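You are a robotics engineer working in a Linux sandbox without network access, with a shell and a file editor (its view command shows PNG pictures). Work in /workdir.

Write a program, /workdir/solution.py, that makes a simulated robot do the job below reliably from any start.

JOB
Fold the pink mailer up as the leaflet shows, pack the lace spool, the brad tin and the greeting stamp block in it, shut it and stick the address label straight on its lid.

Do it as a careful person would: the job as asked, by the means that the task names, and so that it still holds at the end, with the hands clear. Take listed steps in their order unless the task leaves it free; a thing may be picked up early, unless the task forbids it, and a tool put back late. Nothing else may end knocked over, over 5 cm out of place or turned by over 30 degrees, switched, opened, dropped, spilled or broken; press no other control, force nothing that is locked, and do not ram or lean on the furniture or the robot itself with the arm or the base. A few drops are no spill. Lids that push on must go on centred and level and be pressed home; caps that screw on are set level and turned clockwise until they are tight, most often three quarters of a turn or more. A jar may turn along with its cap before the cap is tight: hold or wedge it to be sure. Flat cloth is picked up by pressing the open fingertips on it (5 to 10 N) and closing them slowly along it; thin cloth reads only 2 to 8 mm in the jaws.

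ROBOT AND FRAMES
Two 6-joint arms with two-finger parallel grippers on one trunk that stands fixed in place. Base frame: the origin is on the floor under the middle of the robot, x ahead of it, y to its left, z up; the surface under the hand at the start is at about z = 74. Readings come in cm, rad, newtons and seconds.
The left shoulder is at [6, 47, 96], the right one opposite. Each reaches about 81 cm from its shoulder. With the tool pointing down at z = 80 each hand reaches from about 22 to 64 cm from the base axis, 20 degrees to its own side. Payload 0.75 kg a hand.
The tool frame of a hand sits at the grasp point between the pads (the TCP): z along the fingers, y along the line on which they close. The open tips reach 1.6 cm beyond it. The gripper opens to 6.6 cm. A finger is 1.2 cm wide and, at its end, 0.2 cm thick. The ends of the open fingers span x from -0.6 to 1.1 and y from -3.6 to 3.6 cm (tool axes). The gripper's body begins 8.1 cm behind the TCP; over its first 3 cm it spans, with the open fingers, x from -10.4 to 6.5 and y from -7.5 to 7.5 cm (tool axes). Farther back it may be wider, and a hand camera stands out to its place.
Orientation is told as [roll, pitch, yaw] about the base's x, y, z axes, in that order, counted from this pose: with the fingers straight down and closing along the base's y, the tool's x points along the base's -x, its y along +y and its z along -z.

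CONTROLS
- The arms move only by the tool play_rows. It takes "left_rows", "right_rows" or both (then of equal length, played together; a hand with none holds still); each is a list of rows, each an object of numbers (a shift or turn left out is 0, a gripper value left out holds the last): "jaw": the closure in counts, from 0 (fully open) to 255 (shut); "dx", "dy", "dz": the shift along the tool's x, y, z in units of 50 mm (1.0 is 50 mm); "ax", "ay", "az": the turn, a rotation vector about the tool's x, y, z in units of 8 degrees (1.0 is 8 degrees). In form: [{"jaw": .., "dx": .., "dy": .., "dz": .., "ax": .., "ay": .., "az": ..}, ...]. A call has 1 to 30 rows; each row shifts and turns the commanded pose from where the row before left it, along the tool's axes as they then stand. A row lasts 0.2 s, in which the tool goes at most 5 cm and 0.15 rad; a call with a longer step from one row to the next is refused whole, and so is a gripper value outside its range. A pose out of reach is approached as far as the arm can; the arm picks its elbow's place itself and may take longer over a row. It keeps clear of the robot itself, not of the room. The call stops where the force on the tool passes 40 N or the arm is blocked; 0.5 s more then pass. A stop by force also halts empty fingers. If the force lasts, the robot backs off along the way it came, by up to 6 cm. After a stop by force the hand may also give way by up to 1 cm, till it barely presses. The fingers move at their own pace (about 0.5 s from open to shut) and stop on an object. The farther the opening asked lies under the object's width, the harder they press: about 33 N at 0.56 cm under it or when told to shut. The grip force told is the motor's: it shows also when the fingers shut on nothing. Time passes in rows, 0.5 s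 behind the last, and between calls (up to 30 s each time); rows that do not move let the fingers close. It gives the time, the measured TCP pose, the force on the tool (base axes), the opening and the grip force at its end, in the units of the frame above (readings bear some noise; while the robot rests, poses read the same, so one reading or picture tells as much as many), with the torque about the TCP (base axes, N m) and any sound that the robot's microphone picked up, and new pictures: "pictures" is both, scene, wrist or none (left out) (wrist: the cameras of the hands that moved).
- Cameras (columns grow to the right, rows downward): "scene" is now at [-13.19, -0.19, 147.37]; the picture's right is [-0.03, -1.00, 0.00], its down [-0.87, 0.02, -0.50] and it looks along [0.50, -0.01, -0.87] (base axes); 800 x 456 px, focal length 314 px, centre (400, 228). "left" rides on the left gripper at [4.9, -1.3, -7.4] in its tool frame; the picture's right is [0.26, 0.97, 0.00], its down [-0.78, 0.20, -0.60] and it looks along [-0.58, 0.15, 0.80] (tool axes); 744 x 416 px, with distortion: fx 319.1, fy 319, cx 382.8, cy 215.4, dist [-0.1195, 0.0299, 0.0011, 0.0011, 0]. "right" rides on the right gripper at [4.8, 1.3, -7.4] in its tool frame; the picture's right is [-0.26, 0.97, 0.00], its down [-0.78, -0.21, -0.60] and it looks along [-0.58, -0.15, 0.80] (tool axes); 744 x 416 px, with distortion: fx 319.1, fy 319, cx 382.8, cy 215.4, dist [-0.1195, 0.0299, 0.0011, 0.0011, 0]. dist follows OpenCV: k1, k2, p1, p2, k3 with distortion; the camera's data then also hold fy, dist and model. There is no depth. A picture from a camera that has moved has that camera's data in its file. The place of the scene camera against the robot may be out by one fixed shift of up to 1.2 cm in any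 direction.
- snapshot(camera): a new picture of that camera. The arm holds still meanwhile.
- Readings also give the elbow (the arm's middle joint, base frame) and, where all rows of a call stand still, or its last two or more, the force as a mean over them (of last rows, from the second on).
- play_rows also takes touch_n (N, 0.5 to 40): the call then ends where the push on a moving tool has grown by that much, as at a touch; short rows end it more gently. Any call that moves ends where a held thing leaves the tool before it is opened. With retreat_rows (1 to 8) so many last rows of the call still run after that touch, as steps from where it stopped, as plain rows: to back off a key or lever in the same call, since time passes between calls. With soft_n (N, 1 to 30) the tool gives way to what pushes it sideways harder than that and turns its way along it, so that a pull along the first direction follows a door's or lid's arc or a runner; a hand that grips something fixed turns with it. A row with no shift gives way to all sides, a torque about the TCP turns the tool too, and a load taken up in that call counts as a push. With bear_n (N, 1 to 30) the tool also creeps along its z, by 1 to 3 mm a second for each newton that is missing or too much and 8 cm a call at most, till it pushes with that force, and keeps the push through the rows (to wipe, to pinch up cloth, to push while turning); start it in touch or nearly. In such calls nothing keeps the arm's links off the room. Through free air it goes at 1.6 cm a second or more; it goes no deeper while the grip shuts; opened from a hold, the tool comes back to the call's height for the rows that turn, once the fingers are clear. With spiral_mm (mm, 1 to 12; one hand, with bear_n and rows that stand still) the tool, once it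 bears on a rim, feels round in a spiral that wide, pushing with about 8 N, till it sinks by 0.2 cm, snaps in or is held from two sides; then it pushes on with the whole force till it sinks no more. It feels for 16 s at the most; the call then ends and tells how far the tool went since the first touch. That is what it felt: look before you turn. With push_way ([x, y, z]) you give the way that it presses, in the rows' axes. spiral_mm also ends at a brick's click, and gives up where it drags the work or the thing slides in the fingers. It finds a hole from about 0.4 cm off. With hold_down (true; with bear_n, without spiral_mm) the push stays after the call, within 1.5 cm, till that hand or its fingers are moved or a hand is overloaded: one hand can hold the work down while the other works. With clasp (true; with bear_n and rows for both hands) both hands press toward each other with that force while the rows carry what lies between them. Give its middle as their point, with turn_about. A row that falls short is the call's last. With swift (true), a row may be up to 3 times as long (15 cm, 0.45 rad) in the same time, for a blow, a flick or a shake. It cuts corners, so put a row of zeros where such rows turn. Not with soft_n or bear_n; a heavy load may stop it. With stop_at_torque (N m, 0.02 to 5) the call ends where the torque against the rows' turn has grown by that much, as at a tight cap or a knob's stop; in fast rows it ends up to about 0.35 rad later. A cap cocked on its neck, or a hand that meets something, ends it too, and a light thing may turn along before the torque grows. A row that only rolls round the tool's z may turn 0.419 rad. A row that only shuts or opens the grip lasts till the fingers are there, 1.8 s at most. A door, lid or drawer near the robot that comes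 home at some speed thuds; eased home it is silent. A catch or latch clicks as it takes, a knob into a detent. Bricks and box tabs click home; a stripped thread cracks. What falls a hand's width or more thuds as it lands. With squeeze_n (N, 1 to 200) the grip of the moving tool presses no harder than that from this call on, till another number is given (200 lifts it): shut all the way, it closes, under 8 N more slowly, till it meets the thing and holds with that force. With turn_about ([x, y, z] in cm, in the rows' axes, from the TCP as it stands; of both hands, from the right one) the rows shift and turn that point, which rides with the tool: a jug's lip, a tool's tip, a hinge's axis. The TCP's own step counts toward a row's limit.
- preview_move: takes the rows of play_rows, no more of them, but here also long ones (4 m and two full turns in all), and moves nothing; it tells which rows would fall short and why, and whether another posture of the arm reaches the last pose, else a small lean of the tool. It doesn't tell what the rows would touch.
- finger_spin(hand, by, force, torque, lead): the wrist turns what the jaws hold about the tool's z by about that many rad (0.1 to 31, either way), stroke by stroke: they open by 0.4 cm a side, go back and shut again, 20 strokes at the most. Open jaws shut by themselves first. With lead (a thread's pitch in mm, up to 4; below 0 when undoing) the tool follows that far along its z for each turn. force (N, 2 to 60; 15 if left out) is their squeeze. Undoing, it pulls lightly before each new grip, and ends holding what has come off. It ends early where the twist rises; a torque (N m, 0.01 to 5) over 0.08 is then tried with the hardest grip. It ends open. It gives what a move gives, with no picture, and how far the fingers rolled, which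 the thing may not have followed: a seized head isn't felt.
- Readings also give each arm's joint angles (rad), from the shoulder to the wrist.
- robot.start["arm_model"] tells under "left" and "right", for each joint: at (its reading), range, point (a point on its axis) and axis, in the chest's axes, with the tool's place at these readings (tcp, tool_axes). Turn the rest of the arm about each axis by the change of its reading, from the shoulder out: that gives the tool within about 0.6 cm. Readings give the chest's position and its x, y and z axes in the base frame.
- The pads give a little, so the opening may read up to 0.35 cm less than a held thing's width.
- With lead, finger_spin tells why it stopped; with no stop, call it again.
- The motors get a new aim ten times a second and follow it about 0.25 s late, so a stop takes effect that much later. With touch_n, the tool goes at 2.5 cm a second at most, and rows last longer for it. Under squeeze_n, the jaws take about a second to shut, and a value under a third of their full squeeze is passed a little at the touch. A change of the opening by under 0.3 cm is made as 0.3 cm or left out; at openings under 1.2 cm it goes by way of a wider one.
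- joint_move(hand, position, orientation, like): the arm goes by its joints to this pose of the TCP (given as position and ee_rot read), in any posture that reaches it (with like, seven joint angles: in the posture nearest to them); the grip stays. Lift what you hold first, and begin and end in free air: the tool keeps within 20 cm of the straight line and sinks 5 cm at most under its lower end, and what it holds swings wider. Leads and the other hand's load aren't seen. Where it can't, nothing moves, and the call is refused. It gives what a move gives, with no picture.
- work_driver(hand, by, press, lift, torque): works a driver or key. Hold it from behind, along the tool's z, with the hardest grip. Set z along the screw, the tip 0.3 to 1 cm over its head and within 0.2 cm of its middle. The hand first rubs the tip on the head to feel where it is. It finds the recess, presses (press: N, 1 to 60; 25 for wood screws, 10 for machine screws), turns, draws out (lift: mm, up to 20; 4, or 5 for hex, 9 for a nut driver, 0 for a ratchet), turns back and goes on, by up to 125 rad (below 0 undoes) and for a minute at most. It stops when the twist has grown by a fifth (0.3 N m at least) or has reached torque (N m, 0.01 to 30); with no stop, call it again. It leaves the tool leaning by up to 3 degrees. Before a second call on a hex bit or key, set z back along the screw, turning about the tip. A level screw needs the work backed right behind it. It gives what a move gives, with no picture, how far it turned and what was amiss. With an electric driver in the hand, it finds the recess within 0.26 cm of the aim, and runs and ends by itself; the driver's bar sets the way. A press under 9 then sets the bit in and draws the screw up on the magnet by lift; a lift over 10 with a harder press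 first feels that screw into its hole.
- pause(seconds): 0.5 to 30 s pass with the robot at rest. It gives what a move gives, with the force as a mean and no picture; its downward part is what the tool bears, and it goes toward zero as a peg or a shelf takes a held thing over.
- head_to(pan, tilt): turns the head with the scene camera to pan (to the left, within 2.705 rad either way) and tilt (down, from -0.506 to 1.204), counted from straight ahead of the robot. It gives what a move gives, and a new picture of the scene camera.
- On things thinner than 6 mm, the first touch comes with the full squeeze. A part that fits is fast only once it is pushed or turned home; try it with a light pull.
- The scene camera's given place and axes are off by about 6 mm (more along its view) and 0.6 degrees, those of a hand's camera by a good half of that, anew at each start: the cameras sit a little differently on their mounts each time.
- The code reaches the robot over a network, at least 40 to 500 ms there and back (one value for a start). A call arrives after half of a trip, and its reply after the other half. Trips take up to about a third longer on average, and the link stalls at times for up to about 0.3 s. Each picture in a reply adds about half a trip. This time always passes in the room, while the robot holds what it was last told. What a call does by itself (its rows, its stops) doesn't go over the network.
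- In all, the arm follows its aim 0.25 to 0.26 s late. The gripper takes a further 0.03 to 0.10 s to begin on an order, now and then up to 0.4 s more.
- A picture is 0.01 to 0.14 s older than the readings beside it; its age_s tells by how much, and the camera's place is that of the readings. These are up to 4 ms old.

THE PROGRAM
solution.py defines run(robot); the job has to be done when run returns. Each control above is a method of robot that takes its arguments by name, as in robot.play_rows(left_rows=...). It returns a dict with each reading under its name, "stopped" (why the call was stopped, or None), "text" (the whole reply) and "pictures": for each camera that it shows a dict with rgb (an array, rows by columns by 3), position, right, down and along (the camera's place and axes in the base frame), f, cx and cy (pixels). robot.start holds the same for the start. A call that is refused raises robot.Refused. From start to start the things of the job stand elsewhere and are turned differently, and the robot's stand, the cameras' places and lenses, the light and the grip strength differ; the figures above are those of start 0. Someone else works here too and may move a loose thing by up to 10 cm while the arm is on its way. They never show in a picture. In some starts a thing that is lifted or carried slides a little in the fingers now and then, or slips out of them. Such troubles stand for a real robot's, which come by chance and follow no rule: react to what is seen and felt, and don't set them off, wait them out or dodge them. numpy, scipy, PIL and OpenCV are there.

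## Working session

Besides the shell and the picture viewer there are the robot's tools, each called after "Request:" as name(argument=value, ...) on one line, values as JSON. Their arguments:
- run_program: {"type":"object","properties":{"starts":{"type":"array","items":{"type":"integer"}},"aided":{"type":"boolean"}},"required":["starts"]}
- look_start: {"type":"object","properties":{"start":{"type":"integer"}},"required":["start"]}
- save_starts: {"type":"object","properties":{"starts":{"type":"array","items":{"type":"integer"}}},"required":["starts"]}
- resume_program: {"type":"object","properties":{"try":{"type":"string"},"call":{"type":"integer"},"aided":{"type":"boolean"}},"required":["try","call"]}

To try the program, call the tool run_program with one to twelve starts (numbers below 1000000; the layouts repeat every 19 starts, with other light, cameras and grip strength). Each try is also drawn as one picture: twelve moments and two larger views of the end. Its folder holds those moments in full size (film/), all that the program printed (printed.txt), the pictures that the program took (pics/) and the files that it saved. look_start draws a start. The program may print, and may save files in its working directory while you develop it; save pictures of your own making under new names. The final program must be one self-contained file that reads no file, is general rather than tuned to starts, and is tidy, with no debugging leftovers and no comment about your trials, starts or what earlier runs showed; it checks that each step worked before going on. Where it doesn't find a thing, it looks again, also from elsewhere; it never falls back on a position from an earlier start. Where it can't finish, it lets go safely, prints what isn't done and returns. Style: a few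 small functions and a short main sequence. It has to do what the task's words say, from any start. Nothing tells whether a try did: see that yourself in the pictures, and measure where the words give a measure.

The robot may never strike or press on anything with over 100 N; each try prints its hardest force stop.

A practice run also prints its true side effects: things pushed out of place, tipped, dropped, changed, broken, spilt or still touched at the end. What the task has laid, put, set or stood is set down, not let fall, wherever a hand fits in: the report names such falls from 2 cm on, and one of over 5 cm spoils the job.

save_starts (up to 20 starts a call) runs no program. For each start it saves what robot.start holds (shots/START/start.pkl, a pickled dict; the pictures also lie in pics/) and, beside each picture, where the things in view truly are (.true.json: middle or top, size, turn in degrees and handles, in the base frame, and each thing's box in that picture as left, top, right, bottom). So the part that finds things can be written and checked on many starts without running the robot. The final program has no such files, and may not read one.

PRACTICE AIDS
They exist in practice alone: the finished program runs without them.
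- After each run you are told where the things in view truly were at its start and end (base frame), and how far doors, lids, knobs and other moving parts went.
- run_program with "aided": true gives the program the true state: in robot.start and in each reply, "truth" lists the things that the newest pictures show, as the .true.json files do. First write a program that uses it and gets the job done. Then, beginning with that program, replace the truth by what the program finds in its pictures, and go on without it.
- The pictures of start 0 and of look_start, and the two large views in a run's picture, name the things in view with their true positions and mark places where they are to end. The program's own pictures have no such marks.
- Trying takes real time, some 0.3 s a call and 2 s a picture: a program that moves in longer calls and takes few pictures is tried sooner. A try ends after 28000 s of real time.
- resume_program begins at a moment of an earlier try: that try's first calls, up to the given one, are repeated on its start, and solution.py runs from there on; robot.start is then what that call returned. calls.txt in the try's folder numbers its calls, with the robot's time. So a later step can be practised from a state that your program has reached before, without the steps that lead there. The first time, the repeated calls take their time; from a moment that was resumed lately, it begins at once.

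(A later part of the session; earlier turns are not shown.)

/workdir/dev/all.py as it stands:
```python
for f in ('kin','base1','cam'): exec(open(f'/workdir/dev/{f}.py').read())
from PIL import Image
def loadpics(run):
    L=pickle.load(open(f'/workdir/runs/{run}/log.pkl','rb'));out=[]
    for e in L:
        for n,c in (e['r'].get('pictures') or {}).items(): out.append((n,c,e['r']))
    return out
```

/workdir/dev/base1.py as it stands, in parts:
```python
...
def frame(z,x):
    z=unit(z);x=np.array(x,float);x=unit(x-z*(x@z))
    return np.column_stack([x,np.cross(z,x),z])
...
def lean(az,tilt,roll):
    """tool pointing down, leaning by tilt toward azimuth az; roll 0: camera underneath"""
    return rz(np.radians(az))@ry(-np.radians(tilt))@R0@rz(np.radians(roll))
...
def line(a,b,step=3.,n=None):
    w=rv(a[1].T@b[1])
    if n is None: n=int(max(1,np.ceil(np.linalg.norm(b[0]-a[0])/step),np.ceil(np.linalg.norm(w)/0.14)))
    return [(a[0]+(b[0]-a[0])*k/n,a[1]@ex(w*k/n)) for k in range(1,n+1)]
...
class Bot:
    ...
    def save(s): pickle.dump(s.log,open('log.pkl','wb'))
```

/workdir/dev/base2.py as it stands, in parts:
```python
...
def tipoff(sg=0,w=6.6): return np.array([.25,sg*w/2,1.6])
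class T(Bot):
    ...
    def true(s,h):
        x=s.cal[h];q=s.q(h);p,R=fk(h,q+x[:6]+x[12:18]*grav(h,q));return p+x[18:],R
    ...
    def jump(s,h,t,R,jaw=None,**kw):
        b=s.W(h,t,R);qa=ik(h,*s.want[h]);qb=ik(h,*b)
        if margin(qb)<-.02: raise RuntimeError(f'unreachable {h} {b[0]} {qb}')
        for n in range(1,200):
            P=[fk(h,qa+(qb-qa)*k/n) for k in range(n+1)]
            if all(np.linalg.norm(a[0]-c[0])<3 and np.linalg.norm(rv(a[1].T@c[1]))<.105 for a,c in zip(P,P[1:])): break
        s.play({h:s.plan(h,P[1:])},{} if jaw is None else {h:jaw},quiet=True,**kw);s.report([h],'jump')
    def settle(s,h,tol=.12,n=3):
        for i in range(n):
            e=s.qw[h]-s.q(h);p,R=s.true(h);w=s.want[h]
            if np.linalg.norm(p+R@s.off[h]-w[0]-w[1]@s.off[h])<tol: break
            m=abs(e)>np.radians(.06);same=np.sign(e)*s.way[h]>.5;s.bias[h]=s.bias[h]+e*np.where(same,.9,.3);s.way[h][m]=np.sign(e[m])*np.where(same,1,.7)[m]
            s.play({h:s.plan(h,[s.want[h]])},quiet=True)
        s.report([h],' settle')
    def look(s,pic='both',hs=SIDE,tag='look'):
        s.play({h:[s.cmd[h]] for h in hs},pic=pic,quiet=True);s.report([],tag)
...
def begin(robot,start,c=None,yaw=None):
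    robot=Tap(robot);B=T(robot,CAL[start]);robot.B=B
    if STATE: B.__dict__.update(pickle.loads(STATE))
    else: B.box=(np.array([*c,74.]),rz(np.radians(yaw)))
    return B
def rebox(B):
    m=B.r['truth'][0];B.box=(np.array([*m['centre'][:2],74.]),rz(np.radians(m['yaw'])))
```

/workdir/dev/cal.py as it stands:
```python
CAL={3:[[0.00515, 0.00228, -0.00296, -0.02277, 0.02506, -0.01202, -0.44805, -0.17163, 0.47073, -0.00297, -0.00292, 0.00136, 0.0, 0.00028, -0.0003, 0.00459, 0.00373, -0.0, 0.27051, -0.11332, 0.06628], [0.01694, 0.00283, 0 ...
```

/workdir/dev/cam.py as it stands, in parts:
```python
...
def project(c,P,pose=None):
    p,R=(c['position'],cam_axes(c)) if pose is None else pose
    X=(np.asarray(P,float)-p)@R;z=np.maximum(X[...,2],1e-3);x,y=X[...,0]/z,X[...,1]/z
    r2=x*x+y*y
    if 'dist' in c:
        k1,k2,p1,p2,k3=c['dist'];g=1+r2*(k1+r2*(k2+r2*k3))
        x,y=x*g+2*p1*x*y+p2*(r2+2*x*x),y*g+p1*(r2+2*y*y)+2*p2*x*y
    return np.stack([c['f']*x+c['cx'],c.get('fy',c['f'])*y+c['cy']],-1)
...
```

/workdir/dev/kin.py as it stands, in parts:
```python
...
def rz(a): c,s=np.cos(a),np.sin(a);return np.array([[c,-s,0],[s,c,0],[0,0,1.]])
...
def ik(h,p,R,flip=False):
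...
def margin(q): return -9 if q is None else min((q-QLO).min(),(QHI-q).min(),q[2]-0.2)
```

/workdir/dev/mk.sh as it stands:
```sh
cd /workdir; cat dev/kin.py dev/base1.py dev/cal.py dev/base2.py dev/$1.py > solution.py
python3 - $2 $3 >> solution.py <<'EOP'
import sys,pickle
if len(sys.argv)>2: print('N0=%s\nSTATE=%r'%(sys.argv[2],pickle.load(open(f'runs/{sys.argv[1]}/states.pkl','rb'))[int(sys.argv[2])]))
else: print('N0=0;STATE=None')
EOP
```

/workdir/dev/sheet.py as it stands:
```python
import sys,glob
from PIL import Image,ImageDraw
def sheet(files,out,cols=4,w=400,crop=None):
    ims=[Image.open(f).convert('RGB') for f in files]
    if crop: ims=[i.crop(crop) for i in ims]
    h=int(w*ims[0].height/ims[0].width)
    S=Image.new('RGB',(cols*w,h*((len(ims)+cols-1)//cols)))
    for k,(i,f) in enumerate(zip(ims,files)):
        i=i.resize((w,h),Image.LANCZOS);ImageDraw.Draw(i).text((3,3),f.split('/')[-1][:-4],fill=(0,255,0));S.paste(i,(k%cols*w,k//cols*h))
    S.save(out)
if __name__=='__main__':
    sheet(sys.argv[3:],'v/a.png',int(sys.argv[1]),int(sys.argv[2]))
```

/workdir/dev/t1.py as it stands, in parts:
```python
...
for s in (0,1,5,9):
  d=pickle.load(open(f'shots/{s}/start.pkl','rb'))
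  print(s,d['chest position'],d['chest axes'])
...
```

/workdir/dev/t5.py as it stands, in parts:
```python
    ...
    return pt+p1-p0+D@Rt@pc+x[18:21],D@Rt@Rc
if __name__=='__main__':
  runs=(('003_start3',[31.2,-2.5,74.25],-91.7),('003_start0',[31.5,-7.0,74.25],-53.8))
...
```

```bash
cd /workdir; cat runs/012_start3/out.txt; python3 dev/sheet.py 3 500 runs/012_start3/pics/*left.png
```

```text
29  l [-14.98   7.78   1.4 ] err [ 0.12 -0.22 -0.1 ] F [0.2, 0.1, 2.4]  
        lwt=21 liw=6  box [32.1, -1.4, 74.1] -94.0 0
31  settle l [-15.1    7.97   1.52] err [-0.   -0.03  0.02] F [1.7, -0.7, -1.9]  
32 down l [-15.12   7.93   0.21] err [-0.02 -0.07 -0.39] F [-1.9, 1.8, 1.5]  
33 down l [-15.14   7.87   0.06] err [-0.04 -0.13 -0.09] F [-3.0, 4.3, 7.5]  
34 drag r [4.62 0.6  0.42] err [0.02 0.6  0.22] F [-3.1, -7.5, 7.5]  
        lwt=21 liw=6  box [32.4, -0.3, 74.1] -95.0 0
35 up 15 l [-13.82   8.25   0.98] err [-0.28  0.25 -0.36] F [2.5, -1.2, -4.4]  
        lbe=9 lwt=21  box [32.6, -0.3, 74.1] -97.0 0
36 up 30 l [-13.1    8.04   2.31] err [-0.03  0.04 -0.16] F [1.0, 0.3, -3.2]  
        lwt=21  box [32.6, -0.3, 74.1] -98.0 0
37 up 45 l [-12.26   8.01   3.35] err [ 0.06  0.01 -0.1 ] F [0.1, 0.7, -3.1]  
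        lwt=21  box [32.7, -0.3, 74.1] -98.0 0
38 fold 60 l [-11.21   8.12   3.74] err [-0.06  0.12 -0.11] F [-4.6, 4.2, 1.1]  
39 back l [-13.44   8.06   1.67] err [ 0.08  0.06 -0.09] F [0.0, -0.5, 1.2]  
40 fold 75 l [-10.13   8.01   4.13] err [-0.02  0.01 -0.15] F [-4.2, 4.7, 0.5]  
41 back l [-13.16   8.06   2.07] err [ 0.19  0.06 -0.08] F [1.1, -0.1, 2.1]  
        lwt=21  box [32.7, -0.2, 74.1] -98.0 0
42 fold 90 l [-8.98  7.98  4.3 ] err [ 0.02 -0.02 -0.12] F [-4.1, 4.5, 1.1]  
          box [32.7, -0.2, 74.1] -98.0 0
43 back l [-13.3    8.     1.59] err [ 0.21 -0.   -0.17] F [0.8, -0.4, 1.0]  
        lwt=21  box [32.7, -0.2, 74.1] -98.0 0
44  l [-14.89   7.93   2.73] err [ 0.11 -0.07 -0.27] F [4.6, -3.5, -3.3]  
        lwt=21 liw=6  box [32.7, -0.2, 74.1] -98.0 0
45  l [-13.79   8.31   2.61] err [0.21 0.31 0.11] F [-4.4, 3.0, 1.4]  
46 fold 110 l [-7.9   8.11  3.6 ] err [ 0.12  0.11 -0.19] F [-4.7, 4.1, 1.5]  
        lwt=21  box [32.7, -0.2, 74.1] -98.0 0
47 back l [-11.8    8.11   2.41] err [ 0.11  0.11 -0.15] F [1.3, -0.8, 2.3]  
        lwt=21 liw=6  box [32.7, -0.2, 74.1] -98.0 0
48 fold 130 l [-6.7   8.22  3.17] err [ 0.12  0.22 -0.06] F [-3.8, 4.5, 1.0]  
        lwt=21  box [32.7, -0.2, 74.1] -98.0 0
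49 back l [-11.66   8.14   2.41] err [ 0.25  0.14 -0.16] F [-1.8, 0.6, 0.9]  
        lwt=21 liw=6  box [32.7, -0.2, 74.1] -98.0 0
50 fold 150 l [-5.74  8.2   2.21] err [ 0.14  0.2  -0.09] F [-5.0, 3.6, 3.1]  
          box [32.7, -0.2, 74.1] -98.0 0
51 back l [-11.81   7.97   2.19] err [ 0.1  -0.03 -0.38] F [2.4, -1.9, -0.2]  
        lwt=21 liw=6  box [32.7, -0.2, 74.1] -98.0 0
52 fold 170 l [-5.34  8.18  0.9 ] err [-0.01  0.18 -0.2 ] F [-3.9, 4.1, 1.7]  
          box [32.7, -0.2, 74.1] -98.0 0
53 back l [-11.86   8.45   2.49] err [ 0.05  0.45 -0.07] F [0.0, -0.4, 2.0]  
        lwt=21 liw=6  box [32.7, -0.2, 74.1] -98.0 0
54 fold 180 l [-5.09  8.42  0.75] err [0.13 0.42 0.3 ] F [-7.6, 7.1, 7.2]  
          box [32.7, -0.2, 74.1] -98.0 0
55 back l [-11.59   7.91   2.32] err [ 0.32 -0.09 -0.24] F [-2.0, 0.5, 1.1]  
        lwt=21 liw=6  box [32.7, -0.2, 74.1] -98.0 0
```

View /workdir/v/a.png

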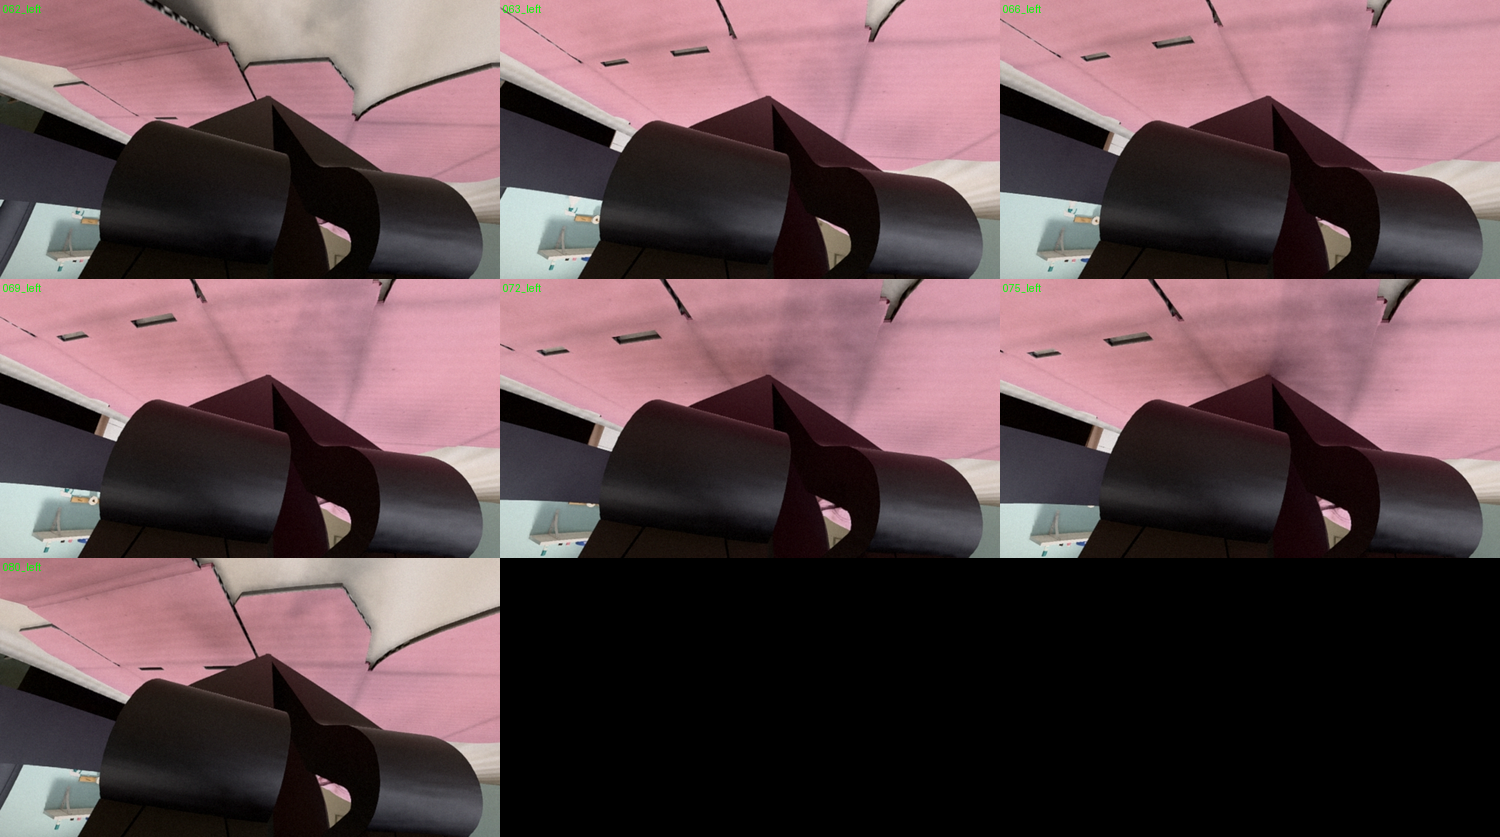

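```bash
cd /workdir; cat > dev/e8.py <<'E'
def run(robot):
    B=begin(robot,3);B.look('none',['left']);rebox(B)
    Rl=lean(0,10,-90);B.off['left']=tipoff(-np.sign(Rl[2,1]))
    def arc(a,r,x=-16): return [x-r*np.cos(np.radians(a)),0,.12+r*np.sin(np.radians(a))]
    B.run({'left':[([-12,8,7],Rl),([-23,0,7],Rl)]},2,jaw={'left':0})
    B.run({'right':[([7.5,0,2],lean(160,30,0)),([8,0,2],lean(180,40,0)),([8,0,.0],lean(180,40,0))]},1)
    B.run({'left':[([-23,0,1.5],Rl)]},2);rebox(B)
    for a in(80,100,120,140,160,175):
        B.run({'left':[(arc(b,4.2),Rl) for b in np.arange(20,a-3,10)]+[(arc(a,4.2),Rl)]},1.2,tag='fold %d'%a,pic='wrist')
        B.run({'left':[(arc(b,4.2),Rl) for b in np.arange(a-10,19,-10)]+[(arc(20,6),Rl)]},1.5,tag='back')
    B.robot.pause(seconds=20);B.look('wrist',['left'])
    B.save()
E
sh dev/mk.sh e8 012_start3 55; tail -3 runs/012_start3/calls.txt
```

```text
55 120.7 s play_rows
56 141.3 s pause
57 142.0 s play_rows
```

Request:
resume_program(try="012_start3", call=55, aided=true)

```text
start 3: the program ran to its end; ended at 192 s after 18 calls; force stops 0; side effects: swap box is still touched; picture: runs/013_start3/film.png
truly, at the start (base frame, cm): pink mailer middle [31.2, -2.5, 74.1], turned -92.0 degrees; lace spool middle [29.0, 38.9, 75.3], turned 93.0 degrees; pink mailer inside top [31.6, -2.5, 74.3], turned -92.0 degrees; brad tin middle [29.5, 29.5, 75.3], turned -87.0 degrees; greeting stamp block middle [34.2, 34.5, 75.3], turned -87.0 degrees; address label middle [41.0, 34.8, 82.0], turned -87.0 degrees; pink mailer front wall middle [22.4, -2.2, 74.1], turned to 0.0 degrees (shut 90.0, open 0.0); pink mailer left outer wall middle [31.6, 10.0, 74.1], turned to -0.0 degrees (shut 90.0, open 0.0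); pink mailer left front ear middle [22.9, 9.3, 74.1], turned to -0.0 degrees (shut 90.0, open 0.0); pink mailer left wall top middle [31.7, 13.5, 74.1], turned to 0.0 degrees (shut 90.0, open 0.0); pink mailer back wall middle [40.0, -2.7, 74.1], turned to -0.0 degrees (shut 90.0, open 0.0); pink mailer left back ear middle [40.2, 8.8, 74.1], turned to 0.0 degrees (shut 90.0, open 0.0); pink mailer left inner wall middle [31.8, 16.9, 74.1], turned to 0.0 degrees (shut 90.0, open 0.0); pink mailer right front ear middle [22.2, -13.7, 74.1], turned to -0.0 degrees (shut 90.0, open 0.0); pink mailer right outer wall middle [30.9, -15.0, 74.1], turned to -0.0 degrees (shut 90.0, open 0.0); pink mailer right back ear middle [39.6, -14.2, 74.1], turned to 0.0 degrees (shut 90.0, open 0.0)
truly, at the end (base frame, cm): pink mailer middle [32.9, 0.2, 74.1], turned -98.0 degrees; lace spool middle [29.0, 38.9, 75.3], turned 93.0 degrees; pink mailer inside top [33.3, 0.1, 74.3], turned -98.0 degrees; brad tin middle [29.5, 29.5, 75.3], turned -87.0 degrees; greeting stamp block middle [34.2, 34.5, 75.3], turned -87.0 degrees; address label middle [41.0, 34.8, 82.0], turned -87.0 degrees; pink mailer left inner wall middle [35.1, 15.6, 77.9], turned to 9.7 degrees (shut 90.0, open 0.0); pink mailer right outer wall middle [31.2, -12.2, 74.2], turned to 0.0 degrees (shut 90.0, open 0.0); pink mailer left wall top middle [35.1, 15.7, 74.5], turned to 83.1 degrees (shut 90.0, open 0.0); pink mailer left outer wall middle [34.6, 12.6, 74.2], turned to 0.2 degrees (shut 90.0, open 0.0); pink mailer right front ear middle [22.7, -10.0, 74.2], turned to 0.0 degrees (shut 90.0, open 0.0); pink mailer right back ear middle [39.9, -12.4, 74.2], turned to 0.0 degrees (shut 90.0, open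 0.0); pink mailer right inner wall middle [30.2, -19.0, 74.2], turned to -0.0 degrees (shut 90.0, open 0.0); pink mailer left back ear middle [43.1, 10.4, 74.2], turned to 0.0 degrees (shut 90.0, open 0.0); pink mailer left front ear middle [25.9, 12.8, 74.2], turned to 0.0 degrees (shut 90.0, open 0.0); pink mailer front wall middle [24.2, 1.4, 74.2], turned to 0.0 degrees (shut 90.0, open 0.0)
truly, parts that move: pink mailer front wall turns from 90 (shut) to 0 (open) degrees: 0 at the start, 0 to 0 on the way, 0 at the end; pink mailer left outer wall turns from 90 (shut) to 0 (open) degrees: -0 at the start, -0 to 7.4 on the way, 0.2 at the end; pink mailer left front ear turns from 90 (shut) to 0 (open) degrees: -0 at the start, -0 to -0 on the way, 0 at the end; pink mailer left wall top turns from 90 (shut) to 0 (open) degrees: 0 at the start, 0 to 154.4 on the way, 83.1 at the end; pink mailer back wall turns from 90 (shut) to 0 (open) degrees: -0 at the start, -0 to -0 on the way, 0 at the end; pink mailer left back ear turns from 90 (shut) to 0 (open) degrees: 0 at the start, 0 to 9.2 on the way, 0 at the end; pink mailer left inner wall turns from 90 (shut) to 0 (open) degrees: 0 at the start, 0 to 25.6 on the way, 9.7 at the end; pink mailer right front ear turns from 90 (shut) to 0 (open) degrees: -0 at the start, -0 to -0 on the way, 0 at the end
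```

```bash
cd /workdir; cat runs/013_start3/out.txt
```

```text
        lwt=21 liw=6  box [32.7, -0.2, 74.1] -98.0 0
57  l [-22.64   0.02   7.23] err [0.36 0.02 0.23] F [3.8, -2.9, -1.6]  
        liw=6 lwt=21  box [32.7, -0.2, 74.1] -98.0 0
58  r [ 7.7  -0.33  0.53] err [-0.3  -0.33  0.53] F [-5.2, -7.0, 14.7]  
        liw=6 lwt=21  box [32.8, 0.0, 74.1] -98.0 0
59  l [-22.77   0.08   1.56] err [0.23 0.08 0.06] F [-0.2, -1.1, 1.8]  
60 fold 80 l [-17.07   0.45   4.21] err [-0.34  0.45 -0.05] F [-2.3, 5.6, 1.8]  
        liw=19 lwt=47 low=7  box [32.8, 0.0, 74.1] -98.0 0
61 back l [-21.39   0.01   2.3 ] err [0.24 0.01 0.13] F [3.4, -2.4, -3.1]  
        liw=8 lwt=23 low=1  box [32.8, 0.1, 74.1] -98.0 0
62 fold 100 l [-15.72   0.31   4.24] err [-0.45  0.31 -0.01] F [-3.6, 6.3, 3.2]  
        liw=20 low=5 lwt=70  box [32.9, 0.1, 74.1] -98.0 0
63 back l [-21.41   0.12   2.47] err [0.23 0.12 0.29] F [3.7, -4.2, -2.8]  
        liw=8 lwt=32 low=1  box [32.9, 0.1, 74.1] -98.0 0
64 fold 120 l [-14.14   0.23   3.69] err [-0.24  0.23 -0.06] F [-4.0, 6.0, 2.7]  
        liw=18 low=1 lwt=101  box [32.9, 0.1, 74.1] -98.0 0
65 back l [-21.37  -0.01   2.33] err [ 0.27 -0.01  0.16] F [3.2, -3.2, -2.8]  
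        liw=8 lwt=49 low=1  box [32.9, 0.1, 74.1] -98.0 0
66 fold 140 l [-12.98   0.16   2.84] err [-0.19  0.16  0.02] F [-3.3, 5.3, 2.1]  
        liw=16 lwt=126  box [32.9, 0.1, 74.1] -98.0 0
67 back l [-21.53   0.08   2.27] err [0.1  0.08 0.09] F [3.2, -3.5, -3.5]  
        liw=8 lwt=62 low=1  box [32.9, 0.1, 74.1] -98.0 0
68 fold 160 l [-12.06   0.21   1.43] err [-0.01  0.21 -0.13] F [-3.1, 2.7, 3.1]  
        liw=16 lwt=151  box [32.9, 0.1, 74.1] -98.0 0
69 back l [-21.29  -0.02   2.19] err [ 0.35 -0.02  0.02] F [3.9, -3.2, -3.6]  
        liw=8 lwt=76  box [32.9, 0.1, 74.1] -98.0 0
70 fold 175 l [-11.94   0.21   0.64] err [-0.12  0.21  0.15] F [-4.5, 6.4, 14.5]  
        liw=26 lwt=154  box [32.9, 0.1, 74.1] -98.0 0
71 back l [-21.16   0.14   2.25] err [0.48 0.14 0.08] F [3.5, -4.1, -3.3]  
        liw=10 lwt=83  box [32.9, 0.2, 74.1] -98.0 0
```

```bash
cd /workdir; cat > dev/e9.py <<'E'
def run(robot):
    B=begin(robot,3);B.look('none',['left']);rebox(B)
    Rl=lean(0,10,-90)
    def arc(a,r,x=-16): return [x-r*np.cos(np.radians(a)),0,.12+r*np.sin(np.radians(a))]
    def fold(tag): B.run({'left':[(arc(b,4.2),Rl) for b in np.arange(70,176,15)]},1.5,tag=tag)
    def back(): B.run({'left':[(arc(b,4.2),Rl) for b in np.arange(160,50,-15)]},1.5,tag='back')
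    fold('quick');back();fold('quick');back()
    fold('dwell');B.robot.pause(seconds=25);B.look('none',['left']);back()
    fold('rub')
    B.run({'left':[([-12.5,0,1],Rl),([-15.2,0,1],Rl)]},.7,tag='over')
    B.run({'left':[([-15.2,0,-.7],Rl)]},.4,tag='press')
    B.run({'left':[([-15.2,0,1.2],Rl),([-12.5,0,1.5],Rl)]},.7,tag='off');back()
    B.robot.pause(seconds=20);B.look('none',['left'])
    B.save()
E
tail -3 runs/013_start3/calls.txt; sh dev/mk.sh e9 013_start3 71
```

```text
71 170.6 s play_rows
72 191.1 s pause
73 191.9 s play_rows
```

Request:
resume_program(try="013_start3", call=71, aided=true)

```text
start 3: the program ran to its end; ended at 242 s after 16 calls; force stops 0; side effects: swap box is still touched; picture: runs/014_start3/film.png
truly, at the start (base frame, cm): pink mailer middle [31.2, -2.5, 74.1], turned -92.0 degrees; lace spool middle [29.0, 38.9, 75.3], turned 93.0 degrees; pink mailer inside top [31.6, -2.5, 74.3], turned -92.0 degrees; brad tin middle [29.5, 29.5, 75.3], turned -87.0 degrees; greeting stamp block middle [34.2, 34.5, 75.3], turned -87.0 degrees; address label middle [41.0, 34.8, 82.0], turned -87.0 degrees; pink mailer front wall middle [22.4, -2.2, 74.1], turned to 0.0 degrees (shut 90.0, open 0.0); pink mailer left outer wall middle [31.6, 10.0, 74.1], turned to -0.0 degrees (shut 90.0, open 0.0); pink mailer left front ear middle [22.9, 9.3, 74.1], turned to -0.0 degrees (shut 90.0, open 0.0); pink mailer left wall top middle [31.7, 13.5, 74.1], turned to 0.0 degrees (shut 90.0, open 0.0); pink mailer back wall middle [40.0, -2.7, 74.1], turned to -0.0 degrees (shut 90.0, open 0.0); pink mailer left back ear middle [40.2, 8.8, 74.1], turned to 0.0 degrees (shut 90.0, open 0.0); pink mailer left inner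 wall middle [31.8, 16.9, 74.1], turned to 0.0 degrees (shut 90.0, open 0.0); pink mailer right front ear middle [22.2, -13.7, 74.1], turned to -0.0 degrees (shut 90.0, open 0.0); pink mailer right outer wall middle [30.9, -15.0, 74.1], turned to -0.0 degrees (shut 90.0, open 0.0); pink mailer right back ear middle [39.6, -14.2, 74.1], turned to 0.0 degrees (shut 90.0, open 0.0)
truly, at the end (base frame, cm): pink mailer middle [33.0, 0.2, 74.1], turned -98.0 degrees; lace spool middle [29.0, 38.9, 75.3], turned 93.0 degrees; pink mailer inside top [33.4, 0.1, 74.3], turned -98.0 degrees; brad tin middle [29.5, 29.5, 75.3], turned -87.0 degrees; greeting stamp block middle [34.2, 34.5, 75.3], turned -87.0 degrees; address label middle [41.0, 34.8, 82.0], turned -87.0 degrees; pink mailer left inner wall middle [35.0, 14.8, 77.8], turned to 12.5 degrees (shut 90.0, open 0.0); pink mailer right outer wall middle [31.2, -12.2, 74.2], turned to 0.0 degrees (shut 90.0, open 0.0); pink mailer left outer wall middle [34.7, 12.6, 74.2], turned to 0.2 degrees (shut 90.0, open 0.0); pink mailer right front ear middle [22.8, -10.0, 74.2], turned to 0.0 degrees (shut 90.0, open 0.0); pink mailer right back ear middle [39.9, -12.4, 74.2], turned to 0.0 degrees (shut 90.0, open 0.0); pink mailer left back ear middle [43.2, 10.4, 74.2], turned to 0.0 degrees (shut 90.0, open 0.0); pink mailer right inner wall middle [30.2, -19.0, 74.2], turned to -0.0 degrees (shut 90.0, open 0.0); pink mailer left front ear middle [26.0, 12.8, 74.2], turned to 0.0 degrees (shut 90.0, open 0.0); pink mailer front wall middle [24.3, 1.4, 74.2], turned to 0.0 degrees (shut 90.0, open 0.0); pink mailer back wall middle [41.7, -1.0, 74.1], turned to -0.0 degrees (shut 90.0, open 0.0)
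truly, parts that move: pink mailer front wall turns from 90 (shut) to 0 (open) degrees: 0 at the start, 0 to 0 on the way, 0 at the end; pink mailer left outer wall turns from 90 (shut) to 0 (open) degrees: -0 at the start, -0.1 to 7.4 on the way, 0.2 at the end; pink mailer left front ear turns from 90 (shut) to 0 (open) degrees: -0 at the start, -0 to -0 on the way, 0 at the end; pink mailer left wall top turns from 90 (shut) to 0 (open) degrees: 0 at the start, 0 to 157.1 on the way, 93.1 at the end; pink mailer back wall turns from 90 (shut) to 0 (open) degrees: -0 at the start, -0 to -0 on the way, -0 at the end; pink mailer left back ear turns from 90 (shut) to 0 (open) degrees: 0 at the start, 0 to 0 on the way, 0 at the end; pink mailer left inner wall turns from 90 (shut) to 0 (open) degrees: 0 at the start, 0 to 25.8 on the way, 12.5 at the end; pink mailer right front ear turns from 90 (shut) to 0 (open) degrees: -0 at the start, -0 to -0 on the way, 0 at the end
```

```bash
cd /workdir; cat runs/014_start3/out.txt
```

```text
        liw=10 lwt=83  box [32.9, 0.2, 74.1] -98.0 0
73 quick l [-11.8    0.18   0.76] err [0.02 0.18 0.27] F [-2.8, 4.8, 5.7]  
        liw=25 lwt=154  box [32.9, 0.2, 74.1] -98.0 0
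74 back l [-18.23   0.17   3.68] err [0.18 0.17 0.12] F [4.2, -3.8, -2.1]  
        liw=10 lwt=86  box [32.9, 0.2, 74.1] -98.0 0
75 quick l [-12.02   0.18   0.64] err [-0.21  0.18  0.16] F [-5.2, 10.1, 10.4]  
        liw=26 lwt=154  box [32.9, 0.2, 74.1] -98.0 0
76 back l [-18.26   0.06   3.67] err [0.15 0.06 0.11] F [3.5, -4.6, -2.4]  
        liw=11 lwt=87  box [32.9, 0.2, 74.1] -98.0 0
77 dwell l [-11.99   0.23   0.66] err [-0.17  0.23  0.18] F [-6.2, 10.3, 13.7]  
        liw=26 lwt=154  box [32.9, 0.2, 74.1] -98.0 0
80 back l [-18.24  -0.07   3.52] err [ 0.17 -0.07 -0.04] F [4.3, -3.1, -2.4]  
        liw=12 lwt=92  box [32.9, 0.2, 74.1] -98.0 0
81 rub l [-11.96   0.12   0.64] err [-0.15  0.12  0.16] F [-6.1, 8.4, 11.8]  
        liw=26 lwt=154  box [32.9, 0.2, 74.1] -98.0 0
82 over l [-14.87   0.09   1.23] err [0.33 0.09 0.23] F [3.6, -4.1, -0.3]  
        liw=14 lwt=127  box [32.9, 0.2, 74.1] -98.0 0
83 press l [-14.81   0.23   0.63] err [0.39 0.23 1.33] F [-7.4, 7.6, 26.8]  
        liw=12 lwt=157  box [32.9, 0.2, 74.1] -98.0 0
84 off l [-12.95   0.34   1.33] err [-0.45  0.34 -0.17] F [-2.3, 4.5, 2.9]  
        liw=16 lwt=148  box [32.9, 0.2, 74.1] -98.0 0
85 back l [-18.2    0.17   3.75] err [0.21 0.17 0.19] F [3.7, -4.1, -2.1]  
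        liw=12 lwt=93  box [32.9, 0.2, 74.1] -98.0 0
        liw=12 lwt=93  box [33.0, 0.2, 74.1] -98.0 0
```

```bash
cd /workdir
cat > dev/top.py <<'E'
exec(open('/workdir/dev/all.py').read())
import json,sys
def top(c,x0=5,x1=80,y0=-60,y1=60,k=3.2,z=74):
    xs=np.arange(x1,x0,-1/k);ys=np.arange(y1,y0,-1/k)
    X,Y=np.meshgrid(xs,ys,indexing='ij');u=project(c,np.stack([X,Y,X*0+z],-1)).astype(np.float32)
    im=cv2.remap(c['rgb'],u[...,0],u[...,1],cv2.INTER_LINEAR)
    for y in(-40,-20,0,20,40): cv2.line(im,(int((y1-y)*k),0),(int((y1-y)*k),len(im)),(0,160,0),1)
    for x in(20,40,60): cv2.line(im,(0,int((x1-x)*k)),(im.shape[1],int((x1-x)*k)),(0,160,0),1)
    return im
if __name__=='__main__':
    ims=[]
    for s in range(19):
        st=pickle.load(open(f'shots/{s}/start.pkl','rb'));im=top(st['pictures']['scene'],x0=15,x1=75)
        cv2.putText(im,str(s),(3,15),0,.6,(255,0,0),2);ims.append(im)
        T={t['name']:t for t in json.load(open(f'shots/{s}/pics/000_scene.true.json'))['things']}
        print(s,*[(n.split()[-1],T[n]['centre'][:2],T[n]['yaw']) if n in T else None for n in('pink mailer','address label','brad tin','lace spool')])
    ims.append(ims[0]*0)
    Image.fromarray(np.vstack([np.hstack(ims[i:i+4]) for i in range(0,20,4)])).save('v/a.png')
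E
python3 dev/top.py
```

```text
0 ('mailer', [31.5, -7.0], -54.0) ('label', [39.6, 29.4], -92.0) ('tin', [27.6, 25.1], -92.0) ('spool', [28.0, 34.5], 88.0)
1 ('mailer', [33.2, -6.1], -127.0) ('label', [41.7, 28.2], -94.0) ('tin', [29.5, 24.4], -94.0) ('spool', [30.2, 33.8], 86.0)
2 ('mailer', [28.0, -4.6], -65.0) ('label', [46.7, 27.2], -98.0) ('tin', [34.3, 24.2], -98.0) ('spool', [35.7, 33.5], 82.0)
3 ('mailer', [31.2, -2.5], -92.0) ('label', [41.0, 34.8], -87.0) ('tin', [29.5, 29.5], -87.0) ('spool', [29.0, 38.9], 93.0)
4 ('mailer', [31.7, -9.6], -78.0) ('label', [35.6, 25.6], -88.0) ('tin', [23.9, 20.5], -88.0) ('spool', [23.6, 29.9], 92.0)
5 ('mailer', [28.7, -3.7], -118.0) ('label', [42.7, 27.6], -100.0) ('tin', [30.2, 25.0], -100.0) ('spool', [31.9, 34.3], 80.0)
6 ('mailer', [27.6, -1.4], -75.0) ('label', [37.6, 29.8], -95.0) ('tin', [25.5, 26.0], -95.0) ('spool', [26.2, 35.4], 85.0)
7 ('mailer', [27.9, -1.7], -64.0) ('label', [40.7, 33.0], -97.0) ('tin', [28.4, 29.8], -97.0) ('spool', [29.5, 39.1], 83.0)
8 ('mailer', [26.3, -1.1], -110.0) ('label', [42.0, 33.5], -96.0) ('tin', [29.7, 30.1], -96.0) ('spool', [30.7, 39.5], 84.0)
9 ('mailer', [30.3, -11.5], -107.0) ('label', [49.6, 25.8], -90.0) ('tin', [37.8, 21.0], -90.0) ('spool', [37.8, 30.4], 90.0)
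10 ('mailer', [29.2, 0.9], -130.0) ('label', [46.5, 29.9], -93.0) ('tin', [34.4, 25.8], -93.0) ('spool', [34.9, 35.1], 87.0)
11 ('mailer', [29.9, -6.8], -101.0) ('label', [50.9, 30.4], -93.0) ('tin', [38.8, 26.3], -93.0) ('spool', [39.3, 35.7], 87.0)
12 ('mailer', [25.0, -5.9], -91.0) ('label', [47.0, 28.3], -97.0) ('tin', [34.6, 25.1], -97.0) ('spool', [35.8, 34.5], 83.0)
13 ('mailer', [22.6, 3.3], -79.0) ('label', [48.9, 29.4], -89.0) ('tin', [37.1, 24.5], -89.0) ('spool', [37.0, 33.9], 91.0)
14 ('mailer', [30.9, -3.5], -83.0) ('label', [44.4, 29.2], -92.0) ('tin', [32.3, 24.9], -92.0) ('spool', [32.7, 34.3], 88.0)
15 ('mailer', [31.2, -8.0], -115.0) ('label', [44.5, 28.7], -101.0) ('tin', [32.0, 26.5], -101.0) ('spool', [33.8, 35.7], 79.0)
16 ('mailer', [30.7, -4.6], -79.0) ('label', [45.7, 30.4], -88.0) ('tin', [33.9, 25.4], -88.0) ('spool', [33.7, 34.8], 92.0)
17 ('mailer', [32.9, -7.7], -63.0) ('label', [40.6, 29.8], -96.0) ('tin', [28.3, 26.4], -96.0) ('spool', [29.4, 35.8], 84.0)
18 ('mailer', [26.2, -3.9], -86.0) ('label', [38.8, 29.8], 84.0) ('tin', [51.1, 33.3], 84.0) ('spool', [50.2, 24.0], -96.0)
```

View /workdir/v/a.png

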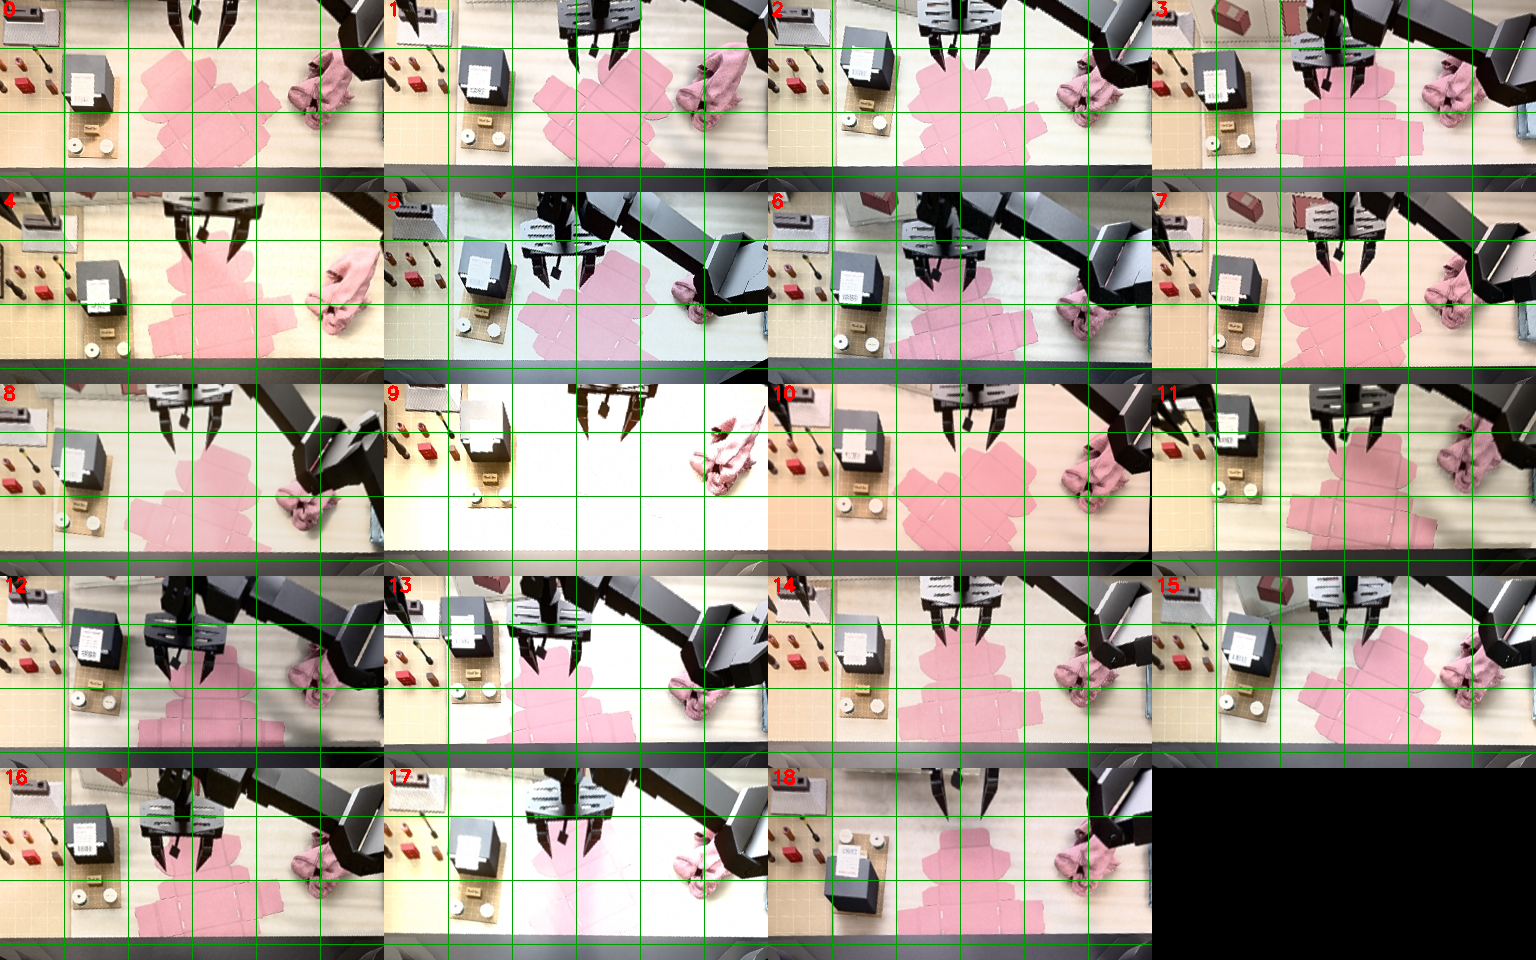

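```bash
cd /workdir; cat > dev/e10.py <<'E'
def tool(z,x): return frame(z,x)
def run(robot):
    B=begin(robot,3);B.look('none',['left']);rebox(B)
    B.run({'left':[([-18,0,11],lean(0,10,-90))],'right':[([9,0,8],lean(180,40,0))]},2)
    Rr=frame([-.35,-.12,-1],[1,0,0]);B.off['right']=tipoff(np.sign(Rr[1,1]))
    B.jump('right',[10.3,22.4,3],Rr,jaw=0)
    Rl=lean(0,35,0);B.off['left']=tipoff()
    B.jump('left',[-6,-2.5,10],Rl,jaw=80);B.run({'left':[([4,-2.3,3],Rl)]},2);B.settle('left')
    B.run({'left':[([4,-2.3,0],Rl)]},.7,tag='press');rebox(B)
    B.settle('right')
    for z in(.8,.2): B.run({'right':[([10.3,22.4,z],Rr)]},.5,tag='down')
    B.run({'left':[([4,-1.0,0],Rl)]},.3,tag='drag',pic='both');rebox(B)
    def arc(a,r): return [10.3,5.65+r*np.cos(np.radians(a)),.2+r*np.sin(np.radians(a))]
    for a0,a in((0,5),(5,12),(12,25),(25,40),(40,60),(60,80)):
        B.run({'right':[(arc(b,15.4-.015*b),Rr) for b in np.linspace(a0,a,4)[1:]]},.5,tag='up %d'%a,pic='wrist' if a in(12,60) else 'none')
    B.run({'right':[(arc(78,19),Rr)]},1.5,tag='off',pic='scene')
    B.save()
E
tail -3 runs/014_start3/calls.txt; sh dev/mk.sh e10 014_start3 85; cat > /tmp/t.py <<'E'
exec(open('/workdir/dev/all.py').read())
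Bx=rz(np.radians(-98));c=np.array([33,.2,74])
for h,t,R in(('right',[10.3,19.1,1.6],frame([-.35,-.12,-1],[1,0,0])),('right',[10.3,5,16],frame([-.35,-.12,-1],[1,0,0])),('left',[4,-2,1.3],lean(0,35,0))):
    q=ik(h,c+Bx@t,Bx@R);print(q,margin(q))
E
python3 /tmp/t.py
```

```text
85 220.9 s play_rows
86 241.4 s pause
87 242.2 s play_rows
[ 0.54  0.92  1.18  0.41  0.96 -1.09] 0.3000857969685008
[ 0.75  0.37  1.65  0.37  0.96 -0.85] 0.8514234632382469
[ 0.98  0.8   1.55  0.93  0.5  -1.5 ] 0.42397803724587335
```

Request:
resume_program(try="014_start3", call=85, aided=true)

```text
start 3: the program ran to its end; ended at 258 s after 22 calls; force stops 0; side effects: swap box is still touched; picture: runs/015_start3/film.png
truly, at the start (base frame, cm): pink mailer middle [31.2, -2.5, 74.1], turned -92.0 degrees; lace spool middle [29.0, 38.9, 75.3], turned 93.0 degrees; pink mailer inside top [31.6, -2.5, 74.3], turned -92.0 degrees; brad tin middle [29.5, 29.5, 75.3], turned -87.0 degrees; greeting stamp block middle [34.2, 34.5, 75.3], turned -87.0 degrees; address label middle [41.0, 34.8, 82.0], turned -87.0 degrees; pink mailer front wall middle [22.4, -2.2, 74.1], turned to 0.0 degrees (shut 90.0, open 0.0); pink mailer left outer wall middle [31.6, 10.0, 74.1], turned to -0.0 degrees (shut 90.0, open 0.0); pink mailer left front ear middle [22.9, 9.3, 74.1], turned to -0.0 degrees (shut 90.0, open 0.0); pink mailer left wall top middle [31.7, 13.5, 74.1], turned to 0.0 degrees (shut 90.0, open 0.0); pink mailer back wall middle [40.0, -2.7, 74.1], turned to -0.0 degrees (shut 90.0, open 0.0); pink mailer left back ear middle [40.2, 8.8, 74.1], turned to 0.0 degrees (shut 90.0, open 0.0); pink mailer left inner wall middle [31.8, 16.9, 74.1], turned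 to 0.0 degrees (shut 90.0, open 0.0); pink mailer right front ear middle [22.2, -13.7, 74.1], turned to -0.0 degrees (shut 90.0, open 0.0); pink mailer right outer wall middle [30.9, -15.0, 74.1], turned to -0.0 degrees (shut 90.0, open 0.0); pink mailer right back ear middle [39.6, -14.2, 74.1], turned to 0.0 degrees (shut 90.0, open 0.0)
truly, at the end (base frame, cm): pink mailer middle [33.4, -0.8, 74.1], turned -97.0 degrees; lace spool middle [29.0, 38.9, 75.3], turned 93.0 degrees; pink mailer inside top [33.8, -0.8, 74.3], turned -97.0 degrees; brad tin middle [29.5, 29.5, 75.3], turned -87.0 degrees; greeting stamp block middle [34.2, 34.5, 75.3], turned -87.0 degrees; address label middle [41.0, 34.8, 82.0], turned -87.0 degrees; pink mailer front wall middle [24.7, 0.3, 74.2], turned to 0.0 degrees (shut 90.0, open 0.0); pink mailer right outer wall middle [31.9, -13.2, 74.2], turned to 0.0 degrees (shut 90.0, open 0.0); pink mailer right front ear middle [23.4, -11.2, 74.2], turned to 0.0 degrees (shut 90.0, open 0.0); pink mailer back wall middle [42.1, -1.8, 74.2], turned to 0.0 degrees (shut 90.0, open 0.0); pink mailer right wall top middle [31.5, -16.6, 74.2], turned to -0.0 degrees (shut 90.0, open 0.0); pink mailer right back ear middle [40.6, -13.2, 74.2], turned to 0.0 degrees (shut 90.0, open 0.0); pink mailer right inner wall middle [31.1, -20.0, 74.2], turned to -0.0 degrees (shut 90.0, open 0.0); pink mailer left outer wall middle [34.9, 11.6, 74.2], turned to 0.2 degrees (shut 90.0, open 0.0); pink mailer left front ear middle [26.1, 11.7, 74.2], turned to 0.0 degrees (shut 90.0, open 0.0); pink mailer left back ear middle [43.3, 9.6, 74.2], turned to 0.0 degrees (shut 90.0, open 0.0)
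truly, parts that move: pink mailer front wall turns from 90 (shut) to 0 (open) degrees: 0 at the start, 0 to 0 on the way, 0 at the end; pink mailer left outer wall turns from 90 (shut) to 0 (open) degrees: -0 at the start, -0.1 to 0.3 on the way, 0.2 at the end; pink mailer left front ear turns from 90 (shut) to 0 (open) degrees: -0 at the start, -0 to -0 on the way, 0 at the end; pink mailer left wall top turns from 90 (shut) to 0 (open) degrees: 0 at the start, 0 to 157.1 on the way, 93.1 at the end; pink mailer back wall turns from 90 (shut) to 0 (open) degrees: -0 at the start, -0 to -0 on the way, 0 at the end; pink mailer left back ear turns from 90 (shut) to 0 (open) degrees: 0 at the start, 0 to 0 on the way, 0 at the end; pink mailer left inner wall turns from 90 (shut) to 0 (open) degrees: 0 at the start, 0 to 25.8 on the way, 12.5 at the end; pink mailer right front ear turns from 90 (shut) to 0 (open) degrees: -0 at the start, -0 to -0 on the way, 0 at the end
```

```bash
cd /workdir; cat runs/015_start3/out.txt; python3 dev/sheet.py 3 500 $(ls runs/015_start3/pics/*.png | tail -6)
```

```text
        liw=12 lwt=93  box [32.9, 0.2, 74.1] -98.0 0
87  l [-17.89  -0.02  11.11] err [ 0.11 -0.02  0.11] F [0.1, -0.8, -2.8]  
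87  r [ 9.07 -0.29  7.74] err [ 0.07 -0.29 -0.26] F [2.8, 2.5, -2.6]  
        liw=12 lwt=93  box [32.9, 0.1, 74.1] -98.0 0
88 jump r [11.04 22.87  2.21] err [ 0.74  0.47 -0.79] F [-5.7, -3.1, 0.7]  
89 jump l [-6.1  -2.5   9.78] err [-0.1  -0.   -0.22] F [-0.2, -0.5, 1.7]  
90  l [ 3.75 -2.21  2.52] err [-0.25  0.09 -0.48] F [-1.6, 3.7, 1.7]  
          box [32.9, 0.1, 74.1] -98.0 0
93  settle l [ 4.13 -2.38  3.22] err [ 0.13 -0.08  0.22] F [-0.7, 1.4, 0.6]  
94 press l [ 4.61 -1.97  0.76] err [0.61 0.33 0.76] F [-4.2, 7.3, 8.1]  
          box [33.0, -0.2, 74.1] -98.0 0
97  settle r [ 9.85 22.05  3.23] err [-0.07 -0.19  0.23] F [-1.7, -0.9, -0.5]  
98 down r [10.1  22.07  0.84] err [-0.2  -0.33  0.04] F [0.1, -0.4, 2.1]  
99 down r [10.1  22.06  0.31] err [-0.2  -0.34  0.11] F [-1.5, -1.3, 1.9]  
100 drag l [ 4.76 -1.21  0.85] err [ 0.76 -0.21  0.85] F [-5.0, 6.5, 11.7]  
          box [33.3, -0.7, 74.1] -97.0 0
101 up 5 r [10.11 20.67  1.59] err [-0.19 -0.25  0.05] F [6.8, 4.1, -2.4]  
102 up 12 r [10.27 20.34  3.53] err [-0.03 -0.2   0.16] F [6.7, 3.8, -2.9]  
103 up 25 r [10.2  19.18  6.69] err [-0.1  -0.08  0.14] F [6.5, 3.3, -2.8]  
104 up 40 r [10.47 17.    9.83] err [0.17 0.01 0.12] F [5.9, 3.4, -2.7]  
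          box [33.4, -0.7, 74.1] -97.0 0
105 up 60 r [10.39 12.86 13.05] err [ 0.09 -0.04  0.29] F [4.9, 3.6, -0.7]  
          box [33.4, -0.8, 74.1] -97.0 0
106 up 80 r [10.31  8.04 14.59] err [ 0.01 -0.07  0.41] F [4.5, 3.6, -1.0]  
107 off r [10.41  9.48 19.35] err [ 0.11 -0.12  0.56] F [1.6, 2.0, -2.4]  
```

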